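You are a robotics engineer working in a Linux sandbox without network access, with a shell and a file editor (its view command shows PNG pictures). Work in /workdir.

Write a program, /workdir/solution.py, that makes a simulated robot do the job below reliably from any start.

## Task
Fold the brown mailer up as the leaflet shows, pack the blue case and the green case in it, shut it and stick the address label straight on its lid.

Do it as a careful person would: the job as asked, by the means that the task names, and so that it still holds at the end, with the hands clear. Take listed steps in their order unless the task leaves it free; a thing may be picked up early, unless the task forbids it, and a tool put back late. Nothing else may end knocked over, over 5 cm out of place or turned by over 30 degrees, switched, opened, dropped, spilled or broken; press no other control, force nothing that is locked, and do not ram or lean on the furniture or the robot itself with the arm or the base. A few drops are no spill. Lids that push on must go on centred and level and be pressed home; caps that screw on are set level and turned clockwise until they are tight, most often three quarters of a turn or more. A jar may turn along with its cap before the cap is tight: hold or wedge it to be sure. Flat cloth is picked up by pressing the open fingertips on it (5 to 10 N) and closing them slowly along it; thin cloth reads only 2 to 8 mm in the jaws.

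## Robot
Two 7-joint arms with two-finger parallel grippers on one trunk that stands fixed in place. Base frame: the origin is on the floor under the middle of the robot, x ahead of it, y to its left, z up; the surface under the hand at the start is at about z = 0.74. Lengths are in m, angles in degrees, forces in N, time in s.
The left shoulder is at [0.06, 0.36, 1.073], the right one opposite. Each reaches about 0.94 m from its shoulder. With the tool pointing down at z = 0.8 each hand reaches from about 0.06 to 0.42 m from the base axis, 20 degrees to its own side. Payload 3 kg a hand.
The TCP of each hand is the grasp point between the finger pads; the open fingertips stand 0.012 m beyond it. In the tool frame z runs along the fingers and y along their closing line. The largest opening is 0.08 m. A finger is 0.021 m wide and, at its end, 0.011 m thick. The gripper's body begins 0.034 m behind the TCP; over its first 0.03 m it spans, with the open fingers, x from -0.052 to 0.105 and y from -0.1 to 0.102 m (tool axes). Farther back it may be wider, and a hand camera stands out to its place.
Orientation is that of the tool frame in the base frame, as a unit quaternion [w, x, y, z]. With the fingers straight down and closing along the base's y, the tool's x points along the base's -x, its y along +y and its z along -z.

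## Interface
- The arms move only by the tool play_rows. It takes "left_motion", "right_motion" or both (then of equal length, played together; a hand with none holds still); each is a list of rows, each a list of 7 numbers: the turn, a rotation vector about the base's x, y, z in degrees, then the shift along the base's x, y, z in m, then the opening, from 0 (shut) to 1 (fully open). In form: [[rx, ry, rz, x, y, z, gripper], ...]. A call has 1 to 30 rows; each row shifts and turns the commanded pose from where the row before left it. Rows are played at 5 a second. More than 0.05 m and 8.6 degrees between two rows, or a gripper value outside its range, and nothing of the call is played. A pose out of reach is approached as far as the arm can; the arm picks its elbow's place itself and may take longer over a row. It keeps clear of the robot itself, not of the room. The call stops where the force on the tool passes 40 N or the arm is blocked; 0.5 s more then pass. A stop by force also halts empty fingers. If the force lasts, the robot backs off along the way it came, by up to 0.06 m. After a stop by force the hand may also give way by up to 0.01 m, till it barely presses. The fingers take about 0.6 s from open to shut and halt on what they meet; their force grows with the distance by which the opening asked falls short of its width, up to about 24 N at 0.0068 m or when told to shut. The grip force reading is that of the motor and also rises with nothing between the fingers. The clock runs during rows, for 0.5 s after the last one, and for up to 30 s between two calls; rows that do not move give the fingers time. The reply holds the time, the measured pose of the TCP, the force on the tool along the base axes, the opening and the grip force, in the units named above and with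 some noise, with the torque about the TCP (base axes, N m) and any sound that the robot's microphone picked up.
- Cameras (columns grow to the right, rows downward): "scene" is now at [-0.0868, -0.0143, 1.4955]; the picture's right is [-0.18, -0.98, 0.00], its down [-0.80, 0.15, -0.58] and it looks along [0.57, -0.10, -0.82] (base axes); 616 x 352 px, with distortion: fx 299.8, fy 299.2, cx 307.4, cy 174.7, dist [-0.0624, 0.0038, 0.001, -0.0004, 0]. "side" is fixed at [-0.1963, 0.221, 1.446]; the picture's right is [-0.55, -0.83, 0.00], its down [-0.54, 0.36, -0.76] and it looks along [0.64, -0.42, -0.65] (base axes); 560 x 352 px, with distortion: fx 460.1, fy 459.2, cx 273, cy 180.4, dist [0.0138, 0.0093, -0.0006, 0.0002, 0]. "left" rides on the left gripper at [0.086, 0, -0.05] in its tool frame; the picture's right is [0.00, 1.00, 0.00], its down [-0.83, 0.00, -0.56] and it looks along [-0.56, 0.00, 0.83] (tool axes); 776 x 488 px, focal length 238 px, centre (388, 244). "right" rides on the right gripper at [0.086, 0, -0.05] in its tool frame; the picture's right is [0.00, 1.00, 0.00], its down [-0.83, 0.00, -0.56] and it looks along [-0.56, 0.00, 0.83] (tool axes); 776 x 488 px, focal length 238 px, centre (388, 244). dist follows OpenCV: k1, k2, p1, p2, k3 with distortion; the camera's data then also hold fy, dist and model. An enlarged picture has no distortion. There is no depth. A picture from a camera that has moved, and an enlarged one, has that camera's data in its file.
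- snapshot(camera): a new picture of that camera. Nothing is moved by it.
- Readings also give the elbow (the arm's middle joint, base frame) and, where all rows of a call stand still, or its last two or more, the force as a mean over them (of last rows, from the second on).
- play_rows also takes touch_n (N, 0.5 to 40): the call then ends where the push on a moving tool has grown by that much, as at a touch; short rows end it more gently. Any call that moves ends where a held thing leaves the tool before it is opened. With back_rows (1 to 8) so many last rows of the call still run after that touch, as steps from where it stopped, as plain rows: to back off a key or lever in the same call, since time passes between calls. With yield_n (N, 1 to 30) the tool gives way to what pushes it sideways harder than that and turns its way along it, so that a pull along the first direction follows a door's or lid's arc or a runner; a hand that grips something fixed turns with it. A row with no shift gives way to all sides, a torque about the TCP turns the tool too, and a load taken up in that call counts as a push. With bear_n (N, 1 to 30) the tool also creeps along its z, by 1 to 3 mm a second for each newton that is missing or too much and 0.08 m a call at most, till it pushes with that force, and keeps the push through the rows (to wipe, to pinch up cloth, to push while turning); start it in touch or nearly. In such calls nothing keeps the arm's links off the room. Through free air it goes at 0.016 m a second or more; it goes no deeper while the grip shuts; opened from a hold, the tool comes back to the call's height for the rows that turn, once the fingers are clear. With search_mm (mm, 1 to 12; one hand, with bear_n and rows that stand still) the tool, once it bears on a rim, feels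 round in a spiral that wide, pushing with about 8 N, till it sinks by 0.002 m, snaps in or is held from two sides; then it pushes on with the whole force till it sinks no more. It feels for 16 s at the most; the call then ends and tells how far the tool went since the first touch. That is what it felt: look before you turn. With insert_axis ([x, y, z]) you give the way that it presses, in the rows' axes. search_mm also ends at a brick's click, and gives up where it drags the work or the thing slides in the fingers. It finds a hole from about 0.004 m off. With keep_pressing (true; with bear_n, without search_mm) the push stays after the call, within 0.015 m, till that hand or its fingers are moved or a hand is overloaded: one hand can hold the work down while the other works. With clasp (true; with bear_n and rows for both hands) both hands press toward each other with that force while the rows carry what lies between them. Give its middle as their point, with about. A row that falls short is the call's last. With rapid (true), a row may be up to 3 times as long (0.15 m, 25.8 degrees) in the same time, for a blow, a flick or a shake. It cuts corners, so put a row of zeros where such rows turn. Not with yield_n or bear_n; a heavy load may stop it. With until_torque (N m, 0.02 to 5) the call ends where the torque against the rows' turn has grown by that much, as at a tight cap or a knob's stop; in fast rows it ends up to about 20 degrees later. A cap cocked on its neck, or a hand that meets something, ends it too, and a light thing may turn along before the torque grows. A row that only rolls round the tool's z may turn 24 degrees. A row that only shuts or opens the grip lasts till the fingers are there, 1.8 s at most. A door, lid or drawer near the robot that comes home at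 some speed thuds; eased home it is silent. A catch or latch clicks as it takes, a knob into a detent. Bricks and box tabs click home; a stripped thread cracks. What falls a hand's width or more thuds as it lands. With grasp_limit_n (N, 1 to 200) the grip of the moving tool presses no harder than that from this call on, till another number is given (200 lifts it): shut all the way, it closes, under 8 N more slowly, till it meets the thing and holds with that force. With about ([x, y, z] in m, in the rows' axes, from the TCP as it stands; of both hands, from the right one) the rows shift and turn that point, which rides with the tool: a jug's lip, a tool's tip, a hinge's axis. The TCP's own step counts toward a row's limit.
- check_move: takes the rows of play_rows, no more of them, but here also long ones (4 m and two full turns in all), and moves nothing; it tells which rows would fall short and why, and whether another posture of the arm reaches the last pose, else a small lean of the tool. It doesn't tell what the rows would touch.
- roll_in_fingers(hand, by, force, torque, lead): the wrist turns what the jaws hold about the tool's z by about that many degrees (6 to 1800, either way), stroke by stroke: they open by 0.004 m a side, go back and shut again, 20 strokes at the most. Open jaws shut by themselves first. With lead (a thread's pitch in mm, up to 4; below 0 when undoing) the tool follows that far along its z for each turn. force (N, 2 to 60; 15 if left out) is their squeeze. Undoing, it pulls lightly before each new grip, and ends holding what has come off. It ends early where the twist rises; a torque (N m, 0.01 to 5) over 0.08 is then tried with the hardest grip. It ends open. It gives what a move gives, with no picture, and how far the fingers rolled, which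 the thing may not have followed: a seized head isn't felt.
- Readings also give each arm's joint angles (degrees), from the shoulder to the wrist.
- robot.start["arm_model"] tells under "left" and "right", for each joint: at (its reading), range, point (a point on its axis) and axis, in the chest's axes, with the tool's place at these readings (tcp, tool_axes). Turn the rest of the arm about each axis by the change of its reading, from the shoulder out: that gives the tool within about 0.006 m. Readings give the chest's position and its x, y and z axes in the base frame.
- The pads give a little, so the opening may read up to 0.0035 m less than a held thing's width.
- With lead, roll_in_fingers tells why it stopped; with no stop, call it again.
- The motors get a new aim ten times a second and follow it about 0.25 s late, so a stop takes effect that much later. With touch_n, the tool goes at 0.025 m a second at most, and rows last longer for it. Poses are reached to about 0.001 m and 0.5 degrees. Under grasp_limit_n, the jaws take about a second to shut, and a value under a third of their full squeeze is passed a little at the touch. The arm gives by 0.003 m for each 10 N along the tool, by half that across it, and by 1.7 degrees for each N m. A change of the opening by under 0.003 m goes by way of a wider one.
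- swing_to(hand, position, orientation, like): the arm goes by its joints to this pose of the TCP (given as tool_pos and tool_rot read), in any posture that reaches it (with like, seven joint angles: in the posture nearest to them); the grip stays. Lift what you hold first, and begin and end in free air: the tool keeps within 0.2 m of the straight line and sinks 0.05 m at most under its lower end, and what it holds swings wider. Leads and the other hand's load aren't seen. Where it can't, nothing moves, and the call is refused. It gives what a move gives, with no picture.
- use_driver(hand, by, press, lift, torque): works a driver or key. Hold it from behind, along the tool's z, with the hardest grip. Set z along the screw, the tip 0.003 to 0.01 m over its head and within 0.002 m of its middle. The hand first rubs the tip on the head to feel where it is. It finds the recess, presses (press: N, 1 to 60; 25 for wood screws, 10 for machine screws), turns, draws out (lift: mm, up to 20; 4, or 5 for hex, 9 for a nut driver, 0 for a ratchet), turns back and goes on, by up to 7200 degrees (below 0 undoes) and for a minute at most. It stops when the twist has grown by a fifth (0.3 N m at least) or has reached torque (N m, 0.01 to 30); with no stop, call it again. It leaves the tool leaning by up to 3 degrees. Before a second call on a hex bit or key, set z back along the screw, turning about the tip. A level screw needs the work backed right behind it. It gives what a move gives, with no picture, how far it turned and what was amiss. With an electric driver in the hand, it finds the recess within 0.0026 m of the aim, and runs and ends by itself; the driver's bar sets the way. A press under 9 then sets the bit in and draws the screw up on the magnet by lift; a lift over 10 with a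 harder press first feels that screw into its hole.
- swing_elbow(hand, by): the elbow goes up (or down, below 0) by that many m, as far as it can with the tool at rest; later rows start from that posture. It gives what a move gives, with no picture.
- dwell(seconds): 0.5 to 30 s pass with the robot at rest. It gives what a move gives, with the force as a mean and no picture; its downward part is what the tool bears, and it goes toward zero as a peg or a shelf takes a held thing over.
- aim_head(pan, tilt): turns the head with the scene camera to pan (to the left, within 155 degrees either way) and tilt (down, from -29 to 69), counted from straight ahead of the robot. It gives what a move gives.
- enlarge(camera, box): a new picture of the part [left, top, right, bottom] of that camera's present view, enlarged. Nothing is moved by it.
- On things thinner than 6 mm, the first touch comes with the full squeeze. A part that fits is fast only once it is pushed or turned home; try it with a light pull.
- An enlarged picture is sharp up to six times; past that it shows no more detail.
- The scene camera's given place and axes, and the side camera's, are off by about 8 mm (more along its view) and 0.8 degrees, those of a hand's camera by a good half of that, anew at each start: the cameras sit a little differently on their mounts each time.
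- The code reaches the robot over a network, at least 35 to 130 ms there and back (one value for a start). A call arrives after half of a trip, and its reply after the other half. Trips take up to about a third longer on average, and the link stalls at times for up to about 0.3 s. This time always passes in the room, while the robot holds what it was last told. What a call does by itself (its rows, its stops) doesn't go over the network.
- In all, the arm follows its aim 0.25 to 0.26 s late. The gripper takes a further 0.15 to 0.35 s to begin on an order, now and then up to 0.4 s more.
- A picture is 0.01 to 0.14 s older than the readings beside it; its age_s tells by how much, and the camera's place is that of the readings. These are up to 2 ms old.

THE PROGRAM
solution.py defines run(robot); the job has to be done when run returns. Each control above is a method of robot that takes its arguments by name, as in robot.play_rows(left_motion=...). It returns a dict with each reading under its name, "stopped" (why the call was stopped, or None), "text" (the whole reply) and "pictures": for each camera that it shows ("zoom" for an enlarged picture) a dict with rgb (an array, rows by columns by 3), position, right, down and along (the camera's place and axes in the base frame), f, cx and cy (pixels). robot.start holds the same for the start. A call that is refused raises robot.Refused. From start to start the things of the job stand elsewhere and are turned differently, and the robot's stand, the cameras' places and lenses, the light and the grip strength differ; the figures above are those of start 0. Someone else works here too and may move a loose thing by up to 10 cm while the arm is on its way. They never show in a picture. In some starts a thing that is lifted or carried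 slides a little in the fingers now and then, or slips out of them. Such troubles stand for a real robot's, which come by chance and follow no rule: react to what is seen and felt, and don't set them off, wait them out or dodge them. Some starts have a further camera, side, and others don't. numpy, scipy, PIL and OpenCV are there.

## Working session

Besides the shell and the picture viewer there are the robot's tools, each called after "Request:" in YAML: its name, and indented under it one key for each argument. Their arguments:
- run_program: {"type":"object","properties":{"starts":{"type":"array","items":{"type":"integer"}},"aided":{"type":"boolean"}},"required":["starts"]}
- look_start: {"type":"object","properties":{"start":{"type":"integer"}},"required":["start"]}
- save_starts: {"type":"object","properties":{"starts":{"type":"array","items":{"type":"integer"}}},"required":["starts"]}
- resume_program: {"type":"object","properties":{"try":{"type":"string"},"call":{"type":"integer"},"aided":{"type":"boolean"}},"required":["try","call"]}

Start 0 reads:
clock: 0.0
left_tool_pos: [0.4832, -0.039, 1.021]
left_tool_rot: [-0.001, 0.0, 1.0, 0.0]
left_force: [0.1, 0.2, 0.0]
left_ft_torque: [-0.02, -0.04, 0.02]
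left_gripper_width: 0.0801
left_gripper_force: 0.0
left_joint angles: [32.1, 8.8, 11.6, 115.3, -2.1, 56.1, 44.7]
left_elbow: [0.1596, 0.2767, 1.3744]
right_tool_pos: [0.4252, -0.3616, 1.0188]
right_tool_rot: [0.0, 0.0, 1.0, -0.001]
right_force: [-0.7, -0.3, 0.1]
right_ft_torque: [0.01, 0.0, -0.02]
right_gripper_width: 0.0798
right_gripper_force: 0.0
right_joint angles: [-1.2, -28.7, 0.9, 155.6, 0.6, 53.1, -0.7]
right_elbow: [-0.018, -0.3581, 1.39]
chest position: [-0.0003, -0.0001, 1.0723]
chest axes: [[1.0, 0.0004, 0.0], [-0.0004, 1.0, 0.0], [0.0, 0.0, 1.0]]
head pan, tilt: [-10.5, 54.6]
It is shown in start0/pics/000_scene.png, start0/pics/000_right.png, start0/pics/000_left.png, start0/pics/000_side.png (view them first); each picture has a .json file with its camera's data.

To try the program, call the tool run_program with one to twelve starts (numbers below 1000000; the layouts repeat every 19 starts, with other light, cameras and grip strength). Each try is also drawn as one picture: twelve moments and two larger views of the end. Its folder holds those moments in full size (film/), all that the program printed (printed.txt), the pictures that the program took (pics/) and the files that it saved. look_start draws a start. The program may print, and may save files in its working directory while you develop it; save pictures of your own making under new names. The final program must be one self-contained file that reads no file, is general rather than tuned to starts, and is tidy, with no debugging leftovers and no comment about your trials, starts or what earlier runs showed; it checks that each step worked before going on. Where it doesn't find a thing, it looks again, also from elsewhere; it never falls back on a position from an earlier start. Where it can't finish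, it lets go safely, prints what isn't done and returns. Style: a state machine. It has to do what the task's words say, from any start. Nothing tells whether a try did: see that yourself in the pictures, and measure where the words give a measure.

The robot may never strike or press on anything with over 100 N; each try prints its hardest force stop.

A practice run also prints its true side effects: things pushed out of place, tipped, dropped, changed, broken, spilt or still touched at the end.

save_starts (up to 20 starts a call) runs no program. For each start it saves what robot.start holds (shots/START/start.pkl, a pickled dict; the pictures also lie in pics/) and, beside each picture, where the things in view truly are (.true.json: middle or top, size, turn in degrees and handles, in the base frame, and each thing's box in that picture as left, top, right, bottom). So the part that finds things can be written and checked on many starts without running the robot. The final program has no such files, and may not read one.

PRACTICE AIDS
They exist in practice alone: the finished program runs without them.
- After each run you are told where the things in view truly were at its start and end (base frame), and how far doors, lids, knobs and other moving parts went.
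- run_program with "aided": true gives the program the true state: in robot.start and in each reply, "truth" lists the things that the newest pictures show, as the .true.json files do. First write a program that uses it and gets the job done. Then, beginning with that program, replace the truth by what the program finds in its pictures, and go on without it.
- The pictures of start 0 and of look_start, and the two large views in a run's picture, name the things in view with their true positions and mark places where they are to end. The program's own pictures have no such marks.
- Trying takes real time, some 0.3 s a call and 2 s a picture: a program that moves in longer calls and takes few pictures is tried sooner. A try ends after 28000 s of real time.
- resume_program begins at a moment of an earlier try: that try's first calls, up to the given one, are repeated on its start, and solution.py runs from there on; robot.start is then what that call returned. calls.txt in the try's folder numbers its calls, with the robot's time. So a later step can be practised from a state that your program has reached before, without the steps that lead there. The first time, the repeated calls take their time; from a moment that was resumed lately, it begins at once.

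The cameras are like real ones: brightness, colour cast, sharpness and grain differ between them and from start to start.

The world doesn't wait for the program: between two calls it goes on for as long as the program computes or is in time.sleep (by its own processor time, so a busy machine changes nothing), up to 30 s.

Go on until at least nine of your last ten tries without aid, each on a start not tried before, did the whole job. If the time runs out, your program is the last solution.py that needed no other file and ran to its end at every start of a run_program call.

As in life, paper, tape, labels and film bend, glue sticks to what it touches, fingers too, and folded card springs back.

```bash
cd /workdir; ls -laR . | head -50; for f in start0/pics/*.json; do echo $f; cat $f; echo; done; nproc; free -g; python3 -V
```

```text
.:
total 16
drwxr-xr-x  4 agent agent 4096 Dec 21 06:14 .
drwxr-xr-x 22 root  root  4096 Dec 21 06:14 ..
drwxr-xr-x  2 agent agent 4096 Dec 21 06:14 pics
drwxr-xr-x  3 agent agent 4096 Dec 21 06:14 start0

./pics:
total 8
drwxr-xr-x 2 agent agent 4096 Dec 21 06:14 .
drwxr-xr-x 4 agent agent 4096 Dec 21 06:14 ..

./start0:
total 12
drwxr-xr-x 3 agent agent 4096 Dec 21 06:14 .
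drwxr-xr-x 4 agent agent 4096 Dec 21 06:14 ..
drwxr-xr-x 2 agent agent 4096 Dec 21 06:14 pics

./start0/pics:
total 1464
drwxr-xr-x 2 agent agent   4096 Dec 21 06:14 .
drwxr-xr-x 3 agent agent   4096 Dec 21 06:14 ..
-rw-r--r-- 1 agent agent    194 Jan  1  1970 000_left.json
-rw-r--r-- 1 agent agent 452105 Jan  1  1970 000_left.png
-rw-r--r-- 1 agent agent    195 Jan  1  1970 000_right.json
-rw-r--r-- 1 agent agent 437106 Jan  1  1970 000_right.png
-rw-r--r-- 1 agent agent    278 Jan  1  1970 000_scene.json
-rw-r--r-- 1 agent agent 296986 Jan  1  1970 000_scene.png
-rw-r--r-- 1 agent agent    276 Jan  1  1970 000_side.json
-rw-r--r-- 1 agent agent 278589 Jan  1  1970 000_side.png
start0/pics/000_left.json
{"position": [0.3975, -0.0372, 1.07], "right": [-0.0025, 1.0, 0.0002], "down": [0.8273, 0.0019, 0.5618], "along": [0.5618, 0.0016, -0.8273], "f": 237.6, "cx": 388.0, "cy": 244.0, "age_s": 0.127}
start0/pics/000_right.json
{"position": [0.3395, -0.3622, 1.0681], "right": [-0.0014, 1.0, 0.0014], "down": [0.8266, 0.0003, 0.5627], "along": [0.5627, 0.002, -0.8266], "f": 237.6, "cx": 388.0, "cy": 244.0, "age_s": 0.137}
start0/pics/000_scene.json
{"position": [-0.0868, -0.0143, 1.4955], "right": [-0.1813, -0.9834, 0.0], "down": [-0.8021, 0.1479, -0.5786], "along": [0.569, -0.1049, -0.8156], "f": 299.8, "cx": 307.4, "cy": 174.7, "fy": 299.2, "dist": [-0.0624, 0.0038, 0.001, -0.0004, 0], "model": "radial", "age_s": 0.105}
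start0/pics/000_side.json
{"position": [-0.1963, 0.221, 1.446], "right": [-0.5521, -0.8338, 0.0], "down": [-0.5383, 0.3565, -0.7636], "along": [0.6367, -0.4216, -0.6456], "f": 460.1, "cx": 273.0, "cy": 180.4, "fy": 459.2, "dist": [0.0138, 0.0093, -0.0006, 0.0002, 0], "model": "radial", "age_s": 0.106}
2
               total        used        free      shared  buff/cache   available
Mem:               3           0           3           0           0           3
Swap:              0           0           0
Python 3.13.15
```

View /workdir/start0/pics/000_scene.png

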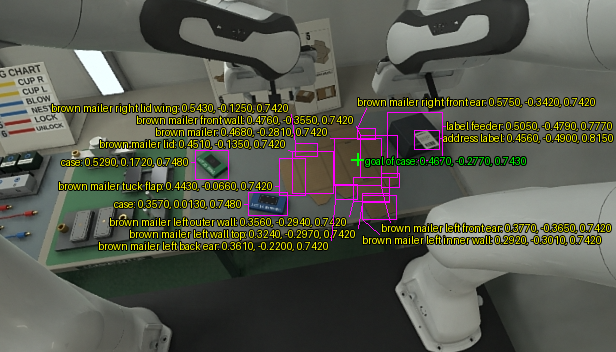

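View /workdir/start0/pics/000_right.png

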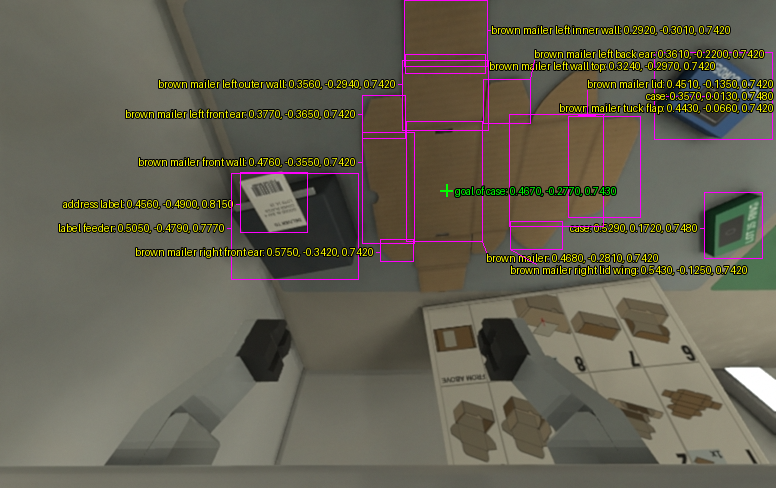

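View /workdir/start0/pics/000_left.png

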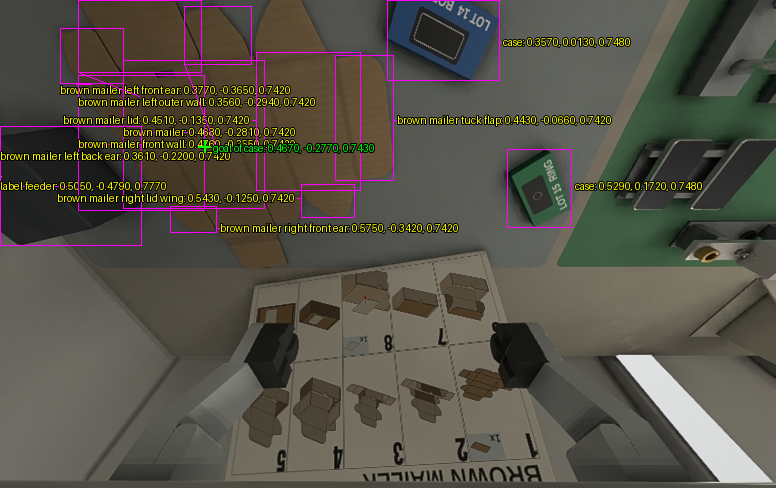

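View /workdir/start0/pics/000_side.png

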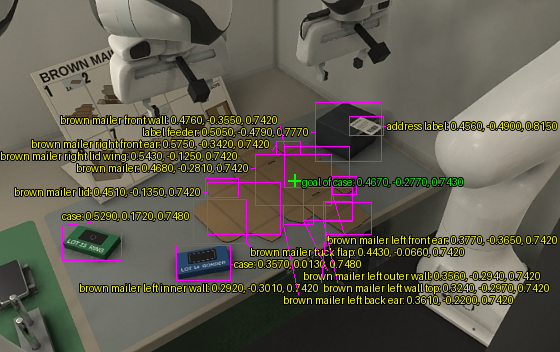

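Request:
save_starts:
  starts: [0,1,2,3,4,5,6,7,8,9,10,11,12,13,14,15,16,17,18]

```text
shots/0: start.pkl, pics/000_scene.true.json, pics/000_right.true.json, pics/000_left.true.json, pics/000_side.true.json
shots/1: start.pkl, pics/000_scene.true.json, pics/000_right.true.json, pics/000_left.true.json, pics/000_side.true.json
shots/2: start.pkl, pics/000_scene.true.json, pics/000_right.true.json, pics/000_left.true.json, pics/000_side.true.json
shots/3: start.pkl, pics/000_scene.true.json, pics/000_right.true.json, pics/000_left.true.json, pics/000_side.true.json
shots/4: start.pkl, pics/000_scene.true.json, pics/000_right.true.json, pics/000_left.true.json, pics/000_side.true.json
shots/5: start.pkl, pics/000_scene.true.json, pics/000_right.true.json, pics/000_left.true.json, pics/000_side.true.json
shots/6: start.pkl, pics/000_scene.true.json, pics/000_right.true.json, pics/000_left.true.json, pics/000_side.true.json
shots/7: start.pkl, pics/000_scene.true.json, pics/000_right.true.json, pics/000_left.true.json, pics/000_side.true.json
shots/8: start.pkl, pics/000_scene.true.json, pics/000_right.true.json, pics/000_left.true.json, pics/000_side.true.json
shots/9: start.pkl, pics/000_scene.true.json, pics/000_right.true.json, pics/000_left.true.json, pics/000_side.true.json
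shots/10: start.pkl, pics/000_scene.true.json, pics/000_right.true.json, pics/000_left.true.json, pics/000_side.true.json
shots/11: start.pkl, pics/000_scene.true.json, pics/000_right.true.json, pics/000_left.true.json, pics/000_side.true.json
shots/12: start.pkl, pics/000_scene.true.json, pics/000_right.true.json, pics/000_left.true.json, pics/000_side.true.json
shots/13: start.pkl, pics/000_scene.true.json, pics/000_right.true.json, pics/000_left.true.json, pics/000_side.true.json
shots/14: start.pkl, pics/000_scene.true.json, pics/000_right.true.json, pics/000_left.true.json, pics/000_side.true.json
shots/15: start.pkl, pics/000_scene.true.json, pics/000_right.true.json, pics/000_left.true.json, pics/000_side.true.json
shots/16: start.pkl, pics/000_scene.true.json, pics/000_right.true.json, pics/000_left.true.json, pics/000_side.true.json
shots/17: start.pkl, pics/000_scene.true.json, pics/000_right.true.json, pics/000_left.true.json, pics/000_side.true.json
shots/18: start.pkl, pics/000_scene.true.json, pics/000_right.true.json, pics/000_left.true.json, pics/000_side.true.json
```

```bash
cd /workdir; ls shots/0 shots/0/pics; cat shots/0/pics/000_scene.true.json; echo; python3 -c "
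import pickle
s=pickle.load(open('shots/0/start.pkl','rb'))
for k,v in s.items():
    if k=='pictures':
        for c,p in v.items(): print(c,{a:(b if a!='rgb' else b.shape) for a,b in p.items()})
    else: print(k,':',v)
"; pip list 2>/dev/null
```

```text
shots/0:
pics
start.pkl

shots/0/pics:
000_left.json
000_left.png
000_left.true.json
000_right.json
000_right.png
000_right.true.json
000_scene.json
000_scene.png
000_scene.true.json
000_side.json
000_side.png
000_side.true.json
{"time_s": 0.0, "things": [{"name": "brown mailer", "centre": [0.468, -0.281, 0.742], "size": [0.166, 0.091, 0.003], "yaw": 6.0, "tilt": 0, "foot_top_z": [0.74, 0.743], "box": [334, 138, 381, 185]}, {"name": "case", "centre": [0.357, 0.013, 0.748], "size": [0.098, 0.052, 0.016], "yaw": -111.0, "tilt": 0, "foot_top_z": [0.74, 0.756], "box": [248, 192, 287, 215]}, {"name": "brown mailer inside", "top": [0.467, -0.277, 0.743], "size": [0.122, 0.064], "yaw": 6.0}, {"name": "case", "centre": [0.529, 0.172, 0.748], "size": [0.098, 0.052, 0.016], "yaw": -144.0, "tilt": 0, "foot_top_z": [0.74, 0.756], "box": [195, 150, 228, 179]}, {"name": "address label", "centre": [0.456, -0.49, 0.815], "size": [0.05, 0.066, 0.0], "yaw": -77.0, "tilt": 0, "foot_top_z": [0.815, 0.816], "box": [414, 130, 439, 149]}, {"name": "label feeder", "centre": [0.505, -0.479, 0.777], "size": [0.12, 0.118, 0.075], "yaw": -77.0, "tilt": 0, "foot_top_z": [0.74, 0.815], "box": [387, 112, 442, 160]}, {"name": "brown mailer left front ear", "centre": [0.377, -0.365, 0.742], "handles": [[0.363, -0.363, 0.742]], "moves": "turns", "axis": [-0.11, 0.99, 0.0], "pivot": [0.397, -0.365, 0.742], "now": -0.0, "shut_open": [90.0, 0.0], "box": [381, 173, 399, 187]}, {"name": "brown mailer front wall", "centre": [0.476, -0.355, 0.742], "moves":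 "turns", "axis": [-0.99, -0.11, 0.0], "pivot": [0.473, -0.326, 0.742], "now": -0.0, "shut_open": [90.0, 0.0], "box": [360, 135, 397, 177]}, {"name": "brown mailer tuck flap", "centre": [0.443, -0.066, 0.742], "handles": [[0.442, -0.048, 0.742]], "moves": "turns", "axis": [0.99, 0.11, 0.0], "pivot": [0.446, -0.091, 0.742], "now": 0.0, "shut_open": [90.0, 0.0], "box": [279, 158, 305, 195]}, {"name": "brown mailer left outer wall", "centre": [0.356, -0.294, 0.742], "moves": "turns", "axis": [-0.11, 0.99, 0.0], "pivot": [0.385, -0.29, 0.742], "now": -0.0, "shut_open": [90.0, 0.0], "box": [353, 177, 389, 201]}, {"name": "brown mailer lid", "centre": [0.451, -0.135, 0.742], "moves": "turns", "axis": [0.99, 0.11, 0.0], "pivot": [0.456, -0.178, 0.742], "now": -0.0, "shut_open": [90.0, 0.0], "box": [292, 151, 333, 193]}, {"name": "brown mailer right lid wing", "centre": [0.543, -0.125, 0.742], "handles": [[0.563, -0.114, 0.742]], "moves": "turns", "axis": [0.11, -0.99, 0.0], "pivot": [0.523, -0.128, 0.742], "now": -0.0, "shut_open": [90.0, 0.0], "box": [295, 143, 317, 156]}, {"name": "brown mailer left wall top", "centre": [0.324, -0.297, 0.742], "moves": "turns", "axis": [-0.11, 0.99, 0.0], "pivot": [0.327, -0.297, 0.742], "now": -0.0, "shut_open": [90.0, 0.0], "box": [362, 193, 389, 202]}, {"name": "brown mailer left inner wall", "centre": [0.292, -0.301, 0.742], "handles": [[0.272, -0.303, 0.742]], "moves": "turns", "axis": [-0.11, 0.99, 0.0], "pivot": [0.32, -0.298, 0.742], "now": -0.0, "shut_open": [90.0, 0.0], "box": [362, 195, 396, 219]}, {"name": "brown mailer right front ear", "centre": [0.575, -0.342, 0.742], "handles": [[0.588, -0.337, 0.742]], "moves": "turns", "axis": [0.11, -0.99, 0.0], "pivot": [0.555, -0.347, 0.742], "now": -0.0, "shut_open": [90.0, 0.0], "box":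 [357, 128, 375, 139]}, {"name": "brown mailer left back ear", "centre": [0.361, -0.22, 0.742], "handles": [[0.347, -0.225, 0.742]], "moves": "turns", "axis": [-0.11, 0.99, 0.0], "pivot": [0.38, -0.215, 0.742], "now": 0.0, "shut_open": [90.0, 0.0], "box": [335, 184, 357, 199]}]}
stopped : None
text : clock: 0.0
left_tool_pos: [0.4832, -0.039, 1.021]
left_tool_rot: [-0.001, 0.0, 1.0, 0.0]
left_force: [0.1, 0.2, 0.0]
left_ft_torque: [-0.02, -0.04, 0.02]
left_gripper_width: 0.0801
left_gripper_force: 0.0
left_joint angles: [32.1, 8.8, 11.6, 115.3, -2.1, 56.1, 44.7]
left_elbow: [0.1596, 0.2767, 1.3744]
right_tool_pos: [0.4252, -0.3616, 1.0188]
right_tool_rot: [0.0, 0.0, 1.0, -0.001]
right_force: [-0.7, -0.3, 0.1]
right_ft_torque: [0.01, 0.0, -0.02]
right_gripper_width: 0.0798
right_gripper_force: 0.0
right_joint angles: [-1.2, -28.7, 0.9, 155.6, 0.6, 53.1, -0.7]
right_elbow: [-0.018, -0.3581, 1.39]
chest position: [-0.0003, -0.0001, 1.0723]
chest axes: [[1.0, 0.0004, 0.0], [-0.0004, 1.0, 0.0], [0.0, 0.0, 1.0]]
head pan, tilt: [-10.5, 54.6]
clock : 0.0
left_tool_pos : [0.4832, -0.039, 1.021]
left_tool_rot : [-0.001, 0.0, 1.0, 0.0]
left_force : [0.1, 0.2, 0.0]
left_ft_torque : [-0.02, -0.04, 0.02]
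left_gripper_width : 0.0801
left_gripper_force : 0.0
left_joint angles : [32.1, 8.8, 11.6, 115.3, -2.1, 56.1, 44.7]
left_elbow : [0.1596, 0.2767, 1.3744]
right_tool_pos : [0.4252, -0.3616, 1.0188]
right_tool_rot : [0.0, 0.0, 1.0, -0.001]
right_force : [-0.7, -0.3, 0.1]
right_ft_torque : [0.01, 0.0, -0.02]
right_gripper_width : 0.0798
right_gripper_force : 0.0
right_joint angles : [-1.2, -28.7, 0.9, 155.6, 0.6, 53.1, -0.7]
right_elbow : [-0.018, -0.3581, 1.39]
chest position : [-0.0003, -0.0001, 1.0723]
chest axes : [[1.0, 0.0004, 0.0], [-0.0004, 1.0, 0.0], [0.0, 0.0, 1.0]]
head pan, tilt : [-10.5, 54.6]
scene {'position': array([-0.0868, -0.0143,  1.4955]), 'right': array([-0.1813, -0.9834,  0.    ]), 'down': array([-0.8021,  0.1479, -0.5786]), 'along': array([ 0.569 , -0.1049, -0.8156]), 'f': 299.8, 'cx': 307.4, 'cy': 174.7, 'fy': 299.2, 'dist': array([-0.0624,  0.0038,  0.001 , -0.0004,  0.    ]), 'model': 'radial', 'age_s': 0.105, 'rgb': (352, 616, 3)}
right {'position': array([ 0.3395, -0.3622,  1.0681]), 'right': array([-0.0014,  1.    ,  0.0014]), 'down': array([8.266e-01, 3.000e-04, 5.627e-01]), 'along': array([ 0.5627,  0.002 , -0.8266]), 'f': 237.6, 'cx': 388.0, 'cy': 244.0, 'age_s': 0.137, 'rgb': (488, 776, 3)}
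left {'position': array([ 0.3975, -0.0372,  1.07  ]), 'right': array([-2.5e-03,  1.0e+00,  2.0e-04]), 'down': array([0.8273, 0.0019, 0.5618]), 'along': array([ 0.5618,  0.0016, -0.8273]), 'f': 237.6, 'cx': 388.0, 'cy': 244.0, 'age_s': 0.127, 'rgb': (488, 776, 3)}
side {'position': array([-0.1963,  0.221 ,  1.446 ]), 'right': array([-0.5521, -0.8338,  0.    ]), 'down': array([-0.5383,  0.3565, -0.7636]), 'along': array([ 0.6367, -0.4216, -0.6456]), 'f': 460.1, 'cx': 273.0, 'cy': 180.4, 'fy': 459.2, 'dist': array([ 0.0138,  0.0093, -0.0006,  0.0002,  0.    ]), 'model': 'radial', 'age_s': 0.106, 'rgb': (352, 560, 3)}
```

```bash
cd /workdir; python3 -c "
import pickle,json,glob
from PIL import Image
import numpy as np
for s in range(19):
    d={}
    cases=[]
    for f in glob.glob(f'shots/{s}/pics/*.true.json'):
        for t in json.load(open(f))['things']:
            if t['name']=='case':
                k=(tuple(t['centre']),t['yaw'],tuple(t['size']))
                if k not in cases: cases.append(k)
            else: d[t['name']]=t
    st=pickle.load(open(f'shots/{s}/start.pkl','rb'))
    print(s,[ (n,d[n]['centre'],d[n]['size'],d[n]['yaw']) for n in ['brown mailer','address label','label feeder'] if n in d],cases, list(st['pictures']), st['left_tool_pos'],st['right_tool_pos'],st['chest position'], [n for n in d if not n.startswith('brown') and n not in ('address label','label feeder')])
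ims=[pickle.load(open(f'shots/{s}/start.pkl','rb'))['pictures']['scene']['rgb'] for s in range(19)]
print([i.shape for i in ims])
for k in range(2):
    W=Image.new('RGB',(616*3,352*4))
    for j,i in enumerate(ims[k*12:k*12+12]): W.paste(Image.fromarray(i),((j%3)*616,(j//3)*352))
    W.save(f'/tmp/sc{k}.png')
"; python3 -c "import scipy,cv2,PIL,numpy;print(scipy.__version__,cv2.__version__,PIL.__version__,numpy.__version__)"; python3 -c "import matplotlib"; python3 -c "import mujoco"
```

```text
0 [('brown mailer', [0.468, -0.281, 0.742], [0.166, 0.091, 0.003], 6.0), ('address label', [0.456, -0.49, 0.815], [0.05, 0.066, 0.0], -77.0), ('label feeder', [0.505, -0.479, 0.777], [0.12, 0.118, 0.075], -77.0)] [((0.357, 0.013, 0.748), -111.0, (0.098, 0.052, 0.016)), ((0.529, 0.172, 0.748), -144.0, (0.098, 0.052, 0.016))] ['scene', 'right', 'left', 'side'] [0.4832, -0.039, 1.021] [0.4252, -0.3616, 1.0188] [-0.0003, -0.0001, 1.0723] []
1 [('brown mailer', [0.569, -0.164, 0.742], [0.166, 0.091, 0.003], 41.0), ('address label', [0.675, -0.398, 0.815], [0.05, 0.066, 0.0], -103.0), ('label feeder', [0.724, -0.409, 0.777], [0.12, 0.118, 0.075], -103.0)] [((0.456, 0.173, 0.748), 89.0, (0.098, 0.052, 0.016)), ((0.718, 0.19, 0.748), 48.0, (0.098, 0.052, 0.016))] ['scene', 'right', 'left', 'side'] [0.514, 0.1208, 1.0474] [0.538, -0.3633, 1.0482] [-0.0001, 0.0009, 1.0723] ['guide pin']
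2 [('brown mailer', [0.56, -0.1, 0.742], [0.166, 0.091, 0.003], -161.0), ('address label', [0.571, -0.422, 0.815], [0.05, 0.066, 0.0], -104.0), ('label feeder', [0.619, -0.434, 0.777], [0.12, 0.118, 0.075], -104.0)] [((0.498, 0.273, 0.748), 46.0, (0.098, 0.052, 0.016)), ((0.46, 0.135, 0.748), 155.0, (0.098, 0.052, 0.016))] ['scene', 'right', 'left', 'side'] [0.6133, 0.2371, 1.0369] [0.6054, -0.2759, 1.0731] [-0.0003, -0.0004, 1.072] ['guide pin', 'small black plate', 'ribbed rest', 'pin block']
3 [('brown mailer', [0.594, -0.087, 0.742], [0.166, 0.091, 0.003], 84.0), ('address label', [0.498, -0.437, 0.815], [0.05, 0.066, 0.0], -54.0), ('label feeder', [0.538, -0.407, 0.777], [0.12, 0.118, 0.075], -54.0)] [((0.479, 0.205, 0.748), 64.0, (0.098, 0.052, 0.016)), ((0.621, 0.231, 0.748), -119.0, (0.098, 0.052, 0.016))] ['scene', 'right', 'left', 'side'] [0.6043, 0.2163, 1.0356] [0.5135, -0.3282, 1.0057] [-0.0008, -0.0003, 1.0736] ['small black plate', 'guide pin']
4 [('brown mailer', [0.342, -0.054, 0.741], [0.166, 0.091, 0.003], -113.0), ('address label', [0.513, -0.339, 0.815], [0.05, 0.066, 0.0], -90.0), ('label feeder', [0.563, -0.339, 0.777], [0.12, 0.118, 0.075], -90.0)] [((0.504, 0.095, 0.748), 81.0, (0.098, 0.052, 0.016)), ((0.417, 0.22, 0.748), -35.0, (0.098, 0.052, 0.016))] ['scene', 'right', 'left', 'side'] [0.5279, 0.1355, 1.0511] [0.5749, -0.3246, 1.0037] [0.0007, 0.0003, 1.072] ['leaflet']
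5 [('brown mailer', [0.398, -0.176, 0.741], [0.166, 0.091, 0.003], -92.0), ('address label', [0.416, -0.479, 0.815], [0.05, 0.066, 0.0], -68.0), ('label feeder', [0.463, -0.461, 0.777], [0.12, 0.118, 0.075], -68.0)] [((0.599, 0.186, 0.748), -107.0, (0.098, 0.052, 0.016)), ((0.582, 0.045, 0.748), 56.0, (0.098, 0.052, 0.016))] ['scene', 'right', 'left', 'side'] [0.6404, 0.0314, 1.0272] [0.3947, -0.3778, 1.0387] [0.0003, 0.0003, 1.0729] []
6 [('brown mailer', [0.631, -0.062, 0.742], [0.166, 0.091, 0.003], -117.0), ('address label', [0.797, -0.39, 0.815], [0.05, 0.066, 0.0], -119.0)] [((0.731, 0.275, 0.748), 156.0, (0.098, 0.052, 0.016)), ((0.781, 0.133, 0.748), -16.0, (0.098, 0.052, 0.016))] ['scene', 'right', 'left', 'side'] [0.4958, 0.2053, 1.0444] [0.5984, -0.3444, 1.0798] [-0.0001, 0.0002, 1.072] ['guide pin', 'pin block']
7 [('brown mailer', [0.716, -0.092, 0.742], [0.166, 0.091, 0.003], 100.0), ('address label', [0.434, -0.477, 0.815], [0.05, 0.066, 0.0], -69.0), ('label feeder', [0.48, -0.459, 0.777], [0.12, 0.118, 0.075], -69.0)] [((0.451, 0.064, 0.748), -42.0, (0.098, 0.052, 0.016)), ((0.566, 0.12, 0.748), 94.0, (0.098, 0.052, 0.016))] ['scene', 'right', 'left', 'side'] [0.4964, 0.1589, 1.073] [0.559, -0.3432, 1.0762] [-0.001, 0.0006, 1.0729] ['guide pin', 'pin block', 'small black plate']
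8 [('brown mailer', [0.528, -0.121, 0.741], [0.166, 0.091, 0.003], -104.0), ('address label', [0.65, -0.473, 0.815], [0.05, 0.066, 0.0], -63.0)] [((0.734, 0.2, 0.748), 80.0, (0.098, 0.052, 0.016)), ((0.669, 0.064, 0.748), -111.0, (0.098, 0.052, 0.016))] ['scene', 'right', 'left', 'side'] [0.6343, 0.1432, 1.0043] [0.5364, -0.3097, 1.0643] [0.0006, -0.001, 1.0732] ['guide pin', 'small black plate', 'pin block']
9 [('brown mailer', [0.452, -0.288, 0.742], [0.166, 0.091, 0.003], 23.0), ('address label', [0.549, -0.439, 0.815], [0.05, 0.066, 0.0], -118.0), ('label feeder', [0.593, -0.462, 0.777], [0.12, 0.118, 0.075], -118.0)] [((0.349, 0.041, 0.748), -102.0, (0.098, 0.052, 0.016)), ((0.536, 0.036, 0.748), -21.0, (0.098, 0.052, 0.016))] ['scene', 'right', 'left', 'side'] [0.4089, -0.0349, 1.0768] [0.4197, -0.4603, 1.0051] [-0.0005, -0.0007, 1.0723] []
10 [('brown mailer', [0.54, -0.098, 0.742], [0.166, 0.091, 0.003], -105.0), ('address label', [0.64, -0.358, 0.815], [0.05, 0.066, 0.0], -119.0)] [((0.68, 0.104, 0.748), 70.0, (0.098, 0.052, 0.016)), ((0.767, 0.226, 0.748), -29.0, (0.098, 0.052, 0.016))] ['scene', 'right', 'left', 'side'] [0.5649, 0.2413, 1.0107] [0.4882, -0.2522, 0.9919] [0.0005, 0.0005, 1.073] ['guide pin', 'pin block', 'small black plate']
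11 [('brown mailer', [0.574, -0.162, 0.742], [0.166, 0.091, 0.003], -42.0), ('address label', [0.561, -0.444, 0.815], [0.05, 0.066, 0.0], -69.0), ('label feeder', [0.608, -0.426, 0.777], [0.12, 0.118, 0.075], -69.0)] [((0.523, 0.212, 0.748), -62.0, (0.098, 0.052, 0.016)), ((0.684, 0.151, 0.748), 144.0, (0.098, 0.052, 0.016))] ['scene', 'right', 'left', 'side'] [0.5017, 0.1353, 0.9852] [0.4347, -0.333, 1.0266] [-0.0004, -0.0, 1.0723] ['guide pin', 'pin block']
12 [('brown mailer', [0.627, -0.158, 0.742], [0.166, 0.091, 0.003], -30.0), ('address label', [0.625, -0.434, 0.815], [0.05, 0.066, 0.0], -60.0), ('label feeder', [0.668, -0.409, 0.777], [0.12, 0.118, 0.075], -60.0)] [((0.696, 0.238, 0.748), -43.0, (0.098, 0.052, 0.016)), ((0.522, 0.068, 0.748), -137.0, (0.098, 0.052, 0.016))] ['scene', 'right', 'left', 'side'] [0.6498, 0.1449, 1.0102] [0.438, -0.3255, 1.0357] [-0.0005, -0.0009, 1.0738] ['guide pin', 'small black plate', 'leaflet']
13 [('brown mailer', [0.671, -0.094, 0.742], [0.166, 0.091, 0.003], 155.0), ('address label', [0.661, -0.47, 0.815], [0.05, 0.066, 0.0], -90.0), ('label feeder', [0.711, -0.47, 0.777], [0.12, 0.118, 0.075], -90.0)] [((0.522, 0.176, 0.748), 105.0, (0.098, 0.052, 0.016)), ((0.772, 0.157, 0.748), -65.0, (0.098, 0.052, 0.016))] ['scene', 'right', 'left', 'side'] [0.6357, 0.1818, 1.0543] [0.6074, -0.3088, 1.0379] [-0.0005, 0.0005, 1.0735] ['guide pin', 'small black plate', 'pin block']
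14 [('brown mailer', [0.484, -0.229, 0.742], [0.166, 0.091, 0.003], -41.0), ('address label', [0.551, -0.466, 0.815], [0.05, 0.066, 0.0], -80.0), ('label feeder', [0.601, -0.457, 0.777], [0.12, 0.118, 0.075], -80.0)] [((0.378, 0.09, 0.748), -46.0, (0.098, 0.052, 0.016)), ((0.495, 0.079, 0.748), -124.0, (0.098, 0.052, 0.016))] ['scene', 'right', 'left', 'side'] [0.6453, 0.0374, 1.0831] [0.4537, -0.4731, 1.0204] [0.0007, -0.0001, 1.0729] ['leaflet']
15 [('brown mailer', [0.49, -0.317, 0.742], [0.166, 0.091, 0.003], 85.0), ('address label', [0.603, -0.527, 0.815], [0.05, 0.066, 0.0], -79.0), ('label feeder', [0.652, -0.517, 0.777], [0.12, 0.118, 0.075], -79.0)] [((0.452, 0.128, 0.748), 87.0, (0.098, 0.052, 0.016)), ((0.404, -0.038, 0.748), 136.0, (0.098, 0.052, 0.016))] ['scene', 'right', 'left', 'side'] [0.6142, -0.0053, 1.0731] [0.4661, -0.4837, 0.9811] [0.0, -0.0002, 1.0727] []
16 [('brown mailer', [0.612, -0.153, 0.742], [0.166, 0.091, 0.003], -59.0), ('address label', [0.496, -0.402, 0.815], [0.05, 0.066, 0.0], -59.0), ('label feeder', [0.539, -0.377, 0.777], [0.12, 0.118, 0.075], -59.0)] [((0.623, 0.162, 0.748), -140.0, (0.098, 0.052, 0.016)), ((0.512, 0.279, 0.748), 19.0, (0.098, 0.052, 0.016))] ['scene', 'right', 'left', 'side'] [0.6325, 0.1541, 0.997] [0.5612, -0.2768, 1.0113] [-0.0004, -0.0002, 1.0723] ['guide pin', 'small black plate']
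17 [('brown mailer', [0.595, -0.063, 0.742], [0.166, 0.091, 0.003], 46.0), ('address label', [0.515, -0.418, 0.815], [0.05, 0.066, 0.0], -84.0), ('label feeder', [0.565, -0.413, 0.777], [0.12, 0.118, 0.075], -84.0)] [((0.544, 0.209, 0.748), 46.0, (0.098, 0.052, 0.016)), ((0.714, 0.157, 0.748), -170.0, (0.098, 0.052, 0.016))] ['scene', 'right', 'left', 'side'] [0.5943, 0.168, 1.0353] [0.5308, -0.3077, 1.085] [0.0002, 0.0009, 1.0717] ['guide pin']
18 [('brown mailer', [0.506, -0.101, 0.742], [0.166, 0.091, 0.003], -84.0), ('address label', [0.629, -0.439, 0.815], [0.05, 0.066, 0.0], -58.0), ('label feeder', [0.672, -0.413, 0.777], [0.12, 0.118, 0.075], -58.0)] [((0.502, 0.146, 0.748), 5.0, (0.098, 0.052, 0.016)), ((0.658, 0.142, 0.748), 80.0, (0.098, 0.052, 0.016))] ['scene', 'right', 'left', 'side'] [0.5956, 0.1487, 1.0105] [0.5047, -0.3532, 1.0632] [0.0, -0.0013, 1.0733] ['guide pin', 'small black plate']
[(352, 616, 3), (352, 616, 3), (352, 616, 3), (352, 616, 3), (352, 616, 3), (352, 616, 3), (352, 616, 3), (352, 616, 3), (352, 616, 3), (352, 616, 3), (352, 616, 3), (352, 616, 3), (352, 616, 3), (352, 616, 3), (352, 616, 3), (352, 616, 3), (352, 616, 3), (352, 616, 3), (352, 616, 3)]
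1.16.1 4.12.0 12.3.0 2.3.5Traceback (most recent call last):
  File "<string>", line 1, in <module>
    import matplotlib
ModuleNotFoundError: No module named 'matplotlib'
```

View /tmp/sc0.png

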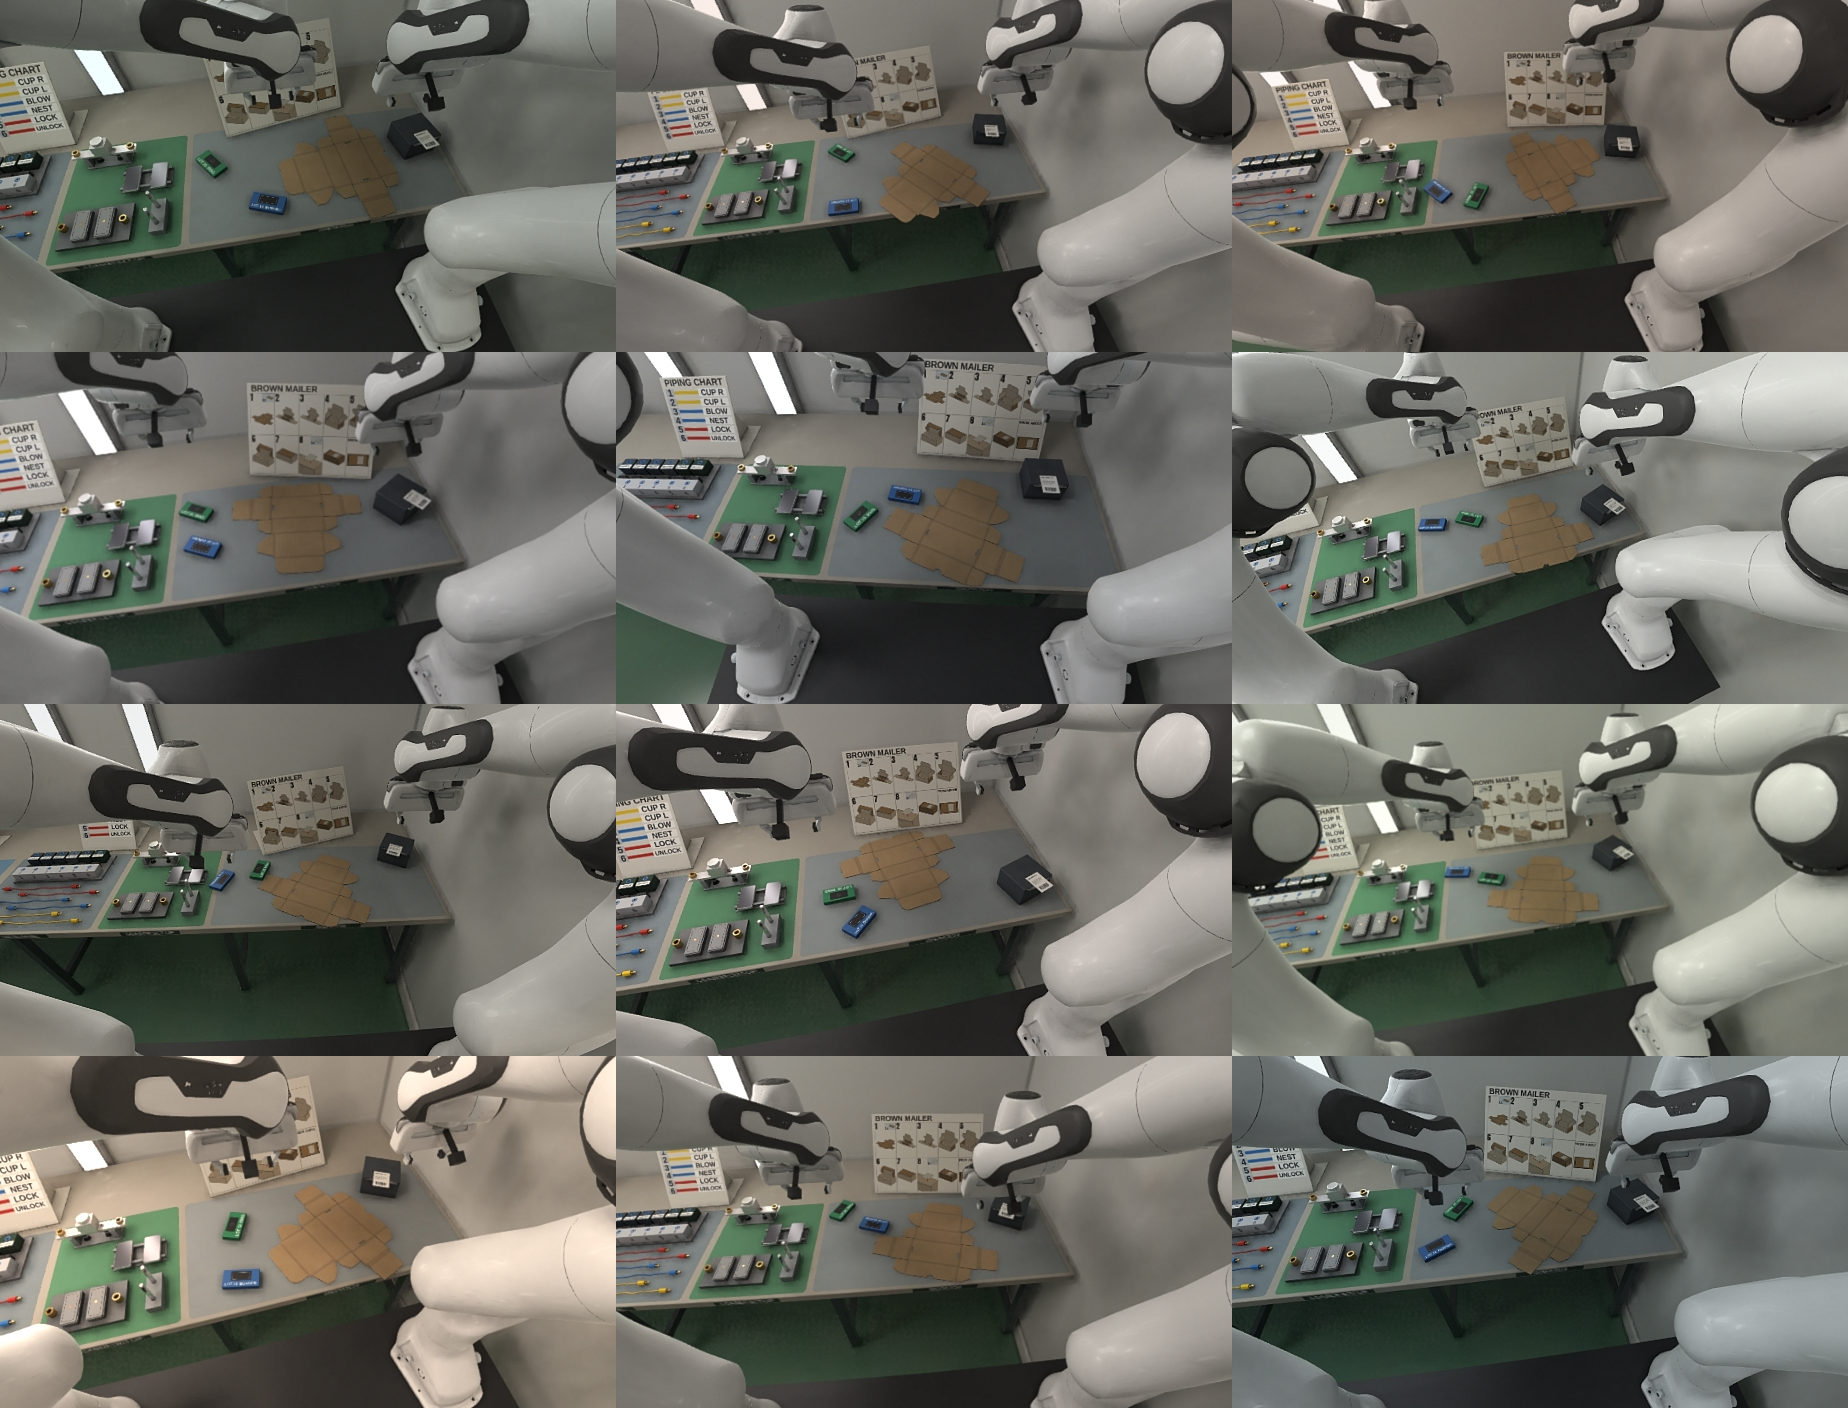

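Request:
run_program:
  starts: [4]
  aided: true

```text
start 4: the program ran to its end; ended at 3 s after 8 calls; force stops 0; side effects: none; picture: runs/002_start4/film.png
truly, at the start (base frame, m): brown mailer middle [0.342, -0.054, 0.741], turned -113.0 degrees; case middle [0.504, 0.095, 0.748], turned 81.0 degrees; brown mailer inside top [0.346, -0.055, 0.743], turned -113.0 degrees; case middle [0.417, 0.22, 0.748], turned -35.0 degrees; address label middle [0.513, -0.339, 0.815], turned -90.0 degrees; label feeder middle [0.563, -0.339, 0.777], turned -90.0 degrees; leaflet middle [0.777, -0.147, 0.873], turned -93.0 degrees; brown mailer right lid wing middle [0.442, -0.196, 0.741], turned to 0.0 degrees (shut 90.0, open 0.0); brown mailer tuck flap middle [0.542, -0.137, 0.741], turned to -0.0 degrees (shut 90.0, open 0.0); brown mailer left inner wall middle [0.41, 0.109, 0.741], turned to -0.0 degrees (shut 90.0, open 0.0); brown mailer left wall top middle [0.398, 0.08, 0.741], turned to -0.0 degrees (shut 90.0, open 0.0); brown mailer left back ear middle [0.448, 0.01, 0.741], turned to 0.0 degrees (shut 90.0, open 0.0); brown mailer left lid wing middle [0.514, -0.025, 0.741], turned to 0.0 degrees (shut 90.0, open 0.0); brown mailer left outer wall middle [0.386, 0.05, 0.741], turned to -0.0 degrees (shut 90.0, open 0.0); brown mailer lid middle [0.478, -0.111, 0.741], turned to -0.0 degrees (shut 90.0, open 0.0); brown mailer right back ear middle [0.371, -0.174, 0.741], turned to 0.0 degrees (shut 90.0, open 0.0)
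truly, at the end (base frame, m): brown mailer middle [0.342, -0.054, 0.741], turned -113.0 degrees; case middle [0.504, 0.095, 0.748], turned 81.0 degrees; brown mailer inside top [0.346, -0.055, 0.743], turned -113.0 degrees; case middle [0.417, 0.22, 0.748], turned -35.0 degrees; address label middle [0.513, -0.339, 0.815], turned -90.0 degrees; label feeder middle [0.563, -0.339, 0.777], turned -90.0 degrees; small black plate middle [0.455, 0.375, 0.76], turned -90.0 degrees; guide pin middle [0.34, 0.365, 0.792], turned -90.0 degrees; small black plate middle [0.455, 0.455, 0.76], turned -90.0 degrees; ribbed rest middle [0.455, 0.415, 0.748], turned -90.0 degrees; gripper head middle [0.555, 0.545, 0.793], turned -90.0 degrees; guide pin middle [0.29, 0.365, 0.792], turned -90.0 degrees; parking stand middle [0.555, 0.545, 0.761], turned -90.0 degrees; pin block middle [0.315, 0.365, 0.752], turned -90.0 degrees; brown mailer right lid wing middle [0.442, -0.196, 0.741], turned to 0.0 degrees (shut 90.0, open 0.0); leaflet middle [0.777, -0.147, 0.873], turned -93.0 degrees
truly, parts that move: brown mailer right lid wing turns from 90 (shut) to 0 (open) degrees: 0 at the start, 0 to 0 on the way, 0 at the end; brown mailer tuck flap turns from 90 (shut) to 0 (open) degrees: -0 at the start, -0 to -0 on the way, -0 at the end; brown mailer left inner wall turns from 90 (shut) to 0 (open) degrees: -0 at the start, -0 to -0 on the way, -0 at the end; brown mailer left wall top turns from 90 (shut) to 0 (open) degrees: -0 at the start, -0 to -0 on the way, -0 at the end; brown mailer left back ear turns from 90 (shut) to 0 (open) degrees: 0 at the start, 0 to 0 on the way, 0 at the end; brown mailer left lid wing turns from 90 (shut) to 0 (open) degrees: 0 at the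 start, 0 to 0 on the way, 0 at the end; brown mailer left outer wall turns from 90 (shut) to 0 (open) degrees: -0 at the start, -0 to -0 on the way, -0 at the end; brown mailer lid turns from 90 (shut) to 0 (open) degrees: -0 at the start, -0 to -0 on the way, -0 at the end
oint angles', 'right_elbow', 'chest position', 'chest axes', 'head pan, tilt', 'truth', 'pictures', 'arm_model']
{'left': {'at': [20.43, -3.72, 5.09, 125.94, 0.39, 57.77, 25.32], 'range': [[-164.0, 164.0], [-99.0, 99.0], [-164.0, 164.0], [6.0, 174.0], [-164.0, 164.0], [-33.0, 179.0], [-209.0, 119.0]], 'point': [[0.06, 0.36, 0.0], [0.06, 0.36, 0.0], [0.0408, 0.3672, 0.3153], [0.1151, 0.3317, 0.3207], [0.4483, 0.1735, 0.1856], [0.4483, 0.1735, 0.1856], [0.5278, 0.1359, 0.0786]], 'axis': [[0.0, 0.0, -1.0], [0.3491, 0.9371, 0.0], [0.0608, -0.0227, -0.9979], [0.4307, 0.9025, 0.0058], [-0.7647, 0.3615, 0.5334], [0.4274, 0.9041, 0.0], [0.0, 0.0, 1.0]], 'slides': [False, False, False, False, False, False, False], 'tcp': [0.5278, 0.1359, -0.0214], 'tool_axes': [[-1.0, -0.0003, 0.0], [-0.0003, 1.0, 0.0], [0.0, 0.0, -1.0]]}, 'right': {'at': [3.0, -0.87, 0.99, 130.07, 0.02, 50.8, 3.96], 'range': [[-164.0, 164.0], [-99.0, 99.0], [-164.0, 164.0], [6.0, 174.0], [-164.0, 164.0], [-33.0, 179.0], [-209.0, 119.0]], 'point': [[0.06, -0.36, 0.0], [0.06, -0.36, 0.0], [0.0552, -0.3603, 0.316], [0.1375, -0.3545, 0.3172], [0.4864, -0.3302, 0.1385], [0.4864, -0.3302, 0.1385], [0.5742, -0.3241, 0.0315]], 'axis': [[0.0, 0.0, 1.0], [-0.0524, 0.9986, 0.0], [-0.0152, -0.0008, 0.9999], [-0.0696, 0.9976, -0.0003], [0.7731, 0.0538, -0.632], [-0.0694, 0.9976, 0.0], [0.0001, 0.0, -1.0]], 'slides': [False, False, False, False, False, False, False], 'tcp': [0.5742, -0.3241, -0.0685], 'tool_axes': [[-1.0, -0.0003, -0.0001], [-0.0003, 1.0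, 0.0], [0.0001, 0.0, -1.0]]}}
['Refused', 'start']
clock: 2.4
left_tool_pos: [0.526, 0.3353, 1.0523]
left_tool_rot: [0.0, 0.0, 1.0, 0.001]
left_force: [0.1, 0.8, -0.6]
left_ft_torque: [0.01, 0.02, 0.02]
left_gripper_width: 0.0802
left_gripper_force: 0.0
left_joint angles: [10.1, -12.7, -6.9, 135.7, -1.8, 57.0, 4.4]
left_elbow: [0.0723, 0.3711, 1.4003]
right_tool_pos: [0.5738, -0.4244, 1.0048]
right_tool_rot: [0.001, 0.0, 1.0, -0.001]
right_force: [-0.5, 0.4, -0.5]
right_ft_torque: [0.0, 0.01, 0.0]
right_gripper_width: 0.0799
right_gripper_force: 0.1
right_joint angles: [-2.5, -0.6, -4.6, 129.7, -0.1, 50.9, -7.0]
right_elbow: [0.1373, -0.3681, 1.3888]
left joints allow a turn about the tool's z of: [220.0, -120.0]
right joints allow a turn about the tool's z of: [120.0, -200.0]
chest position: [0.0007, 0.0003, 1.072]
chest axes: [[1.0, 0.0, 0.0], [0.0, 1.0, 0.0], [0.0, 0.0, 1.0]]
head pan, tilt: [2.8, 57.4]
[]
3.04 times; it has an f, cx and cy of its own
taken
```

```bash
cd /workdir; ls -R runs/002_start4; cat runs/002_start4/calls.txt
```

```text
runs/002_start4:
calls.txt
film
film.png
pics
printed.txt
solution.py

runs/002_start4/film:
00_0s.png
01_0s.png
02_0s.png
03_0s.png
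04_0s.png
05_0s.png
06_3s.png
07_3s.png
08_3s.png
09_3s.png
10_3s.png
11_3s.png

runs/002_start4/pics:
000_left.json
000_left.png
000_right.json
000_right.png
000_scene.json
000_scene.png
000_side.json
000_side.png
002_zoom.json
002_zoom.png
003_zoom.json
003_zoom.png
004_zoom.json
004_zoom.png
005_zoom.json
005_zoom.png
006_zoom.json
006_zoom.png
007_zoom.json
007_zoom.png
008_left.json
008_left.png
1 2.4 s play_rows
2 2.4 s enlarge
3 2.5 s enlarge
4 2.6 s enlarge
5 2.6 s enlarge
6 2.7 s enlarge
7 2.8 s enlarge
8 2.9 s snapshot
```

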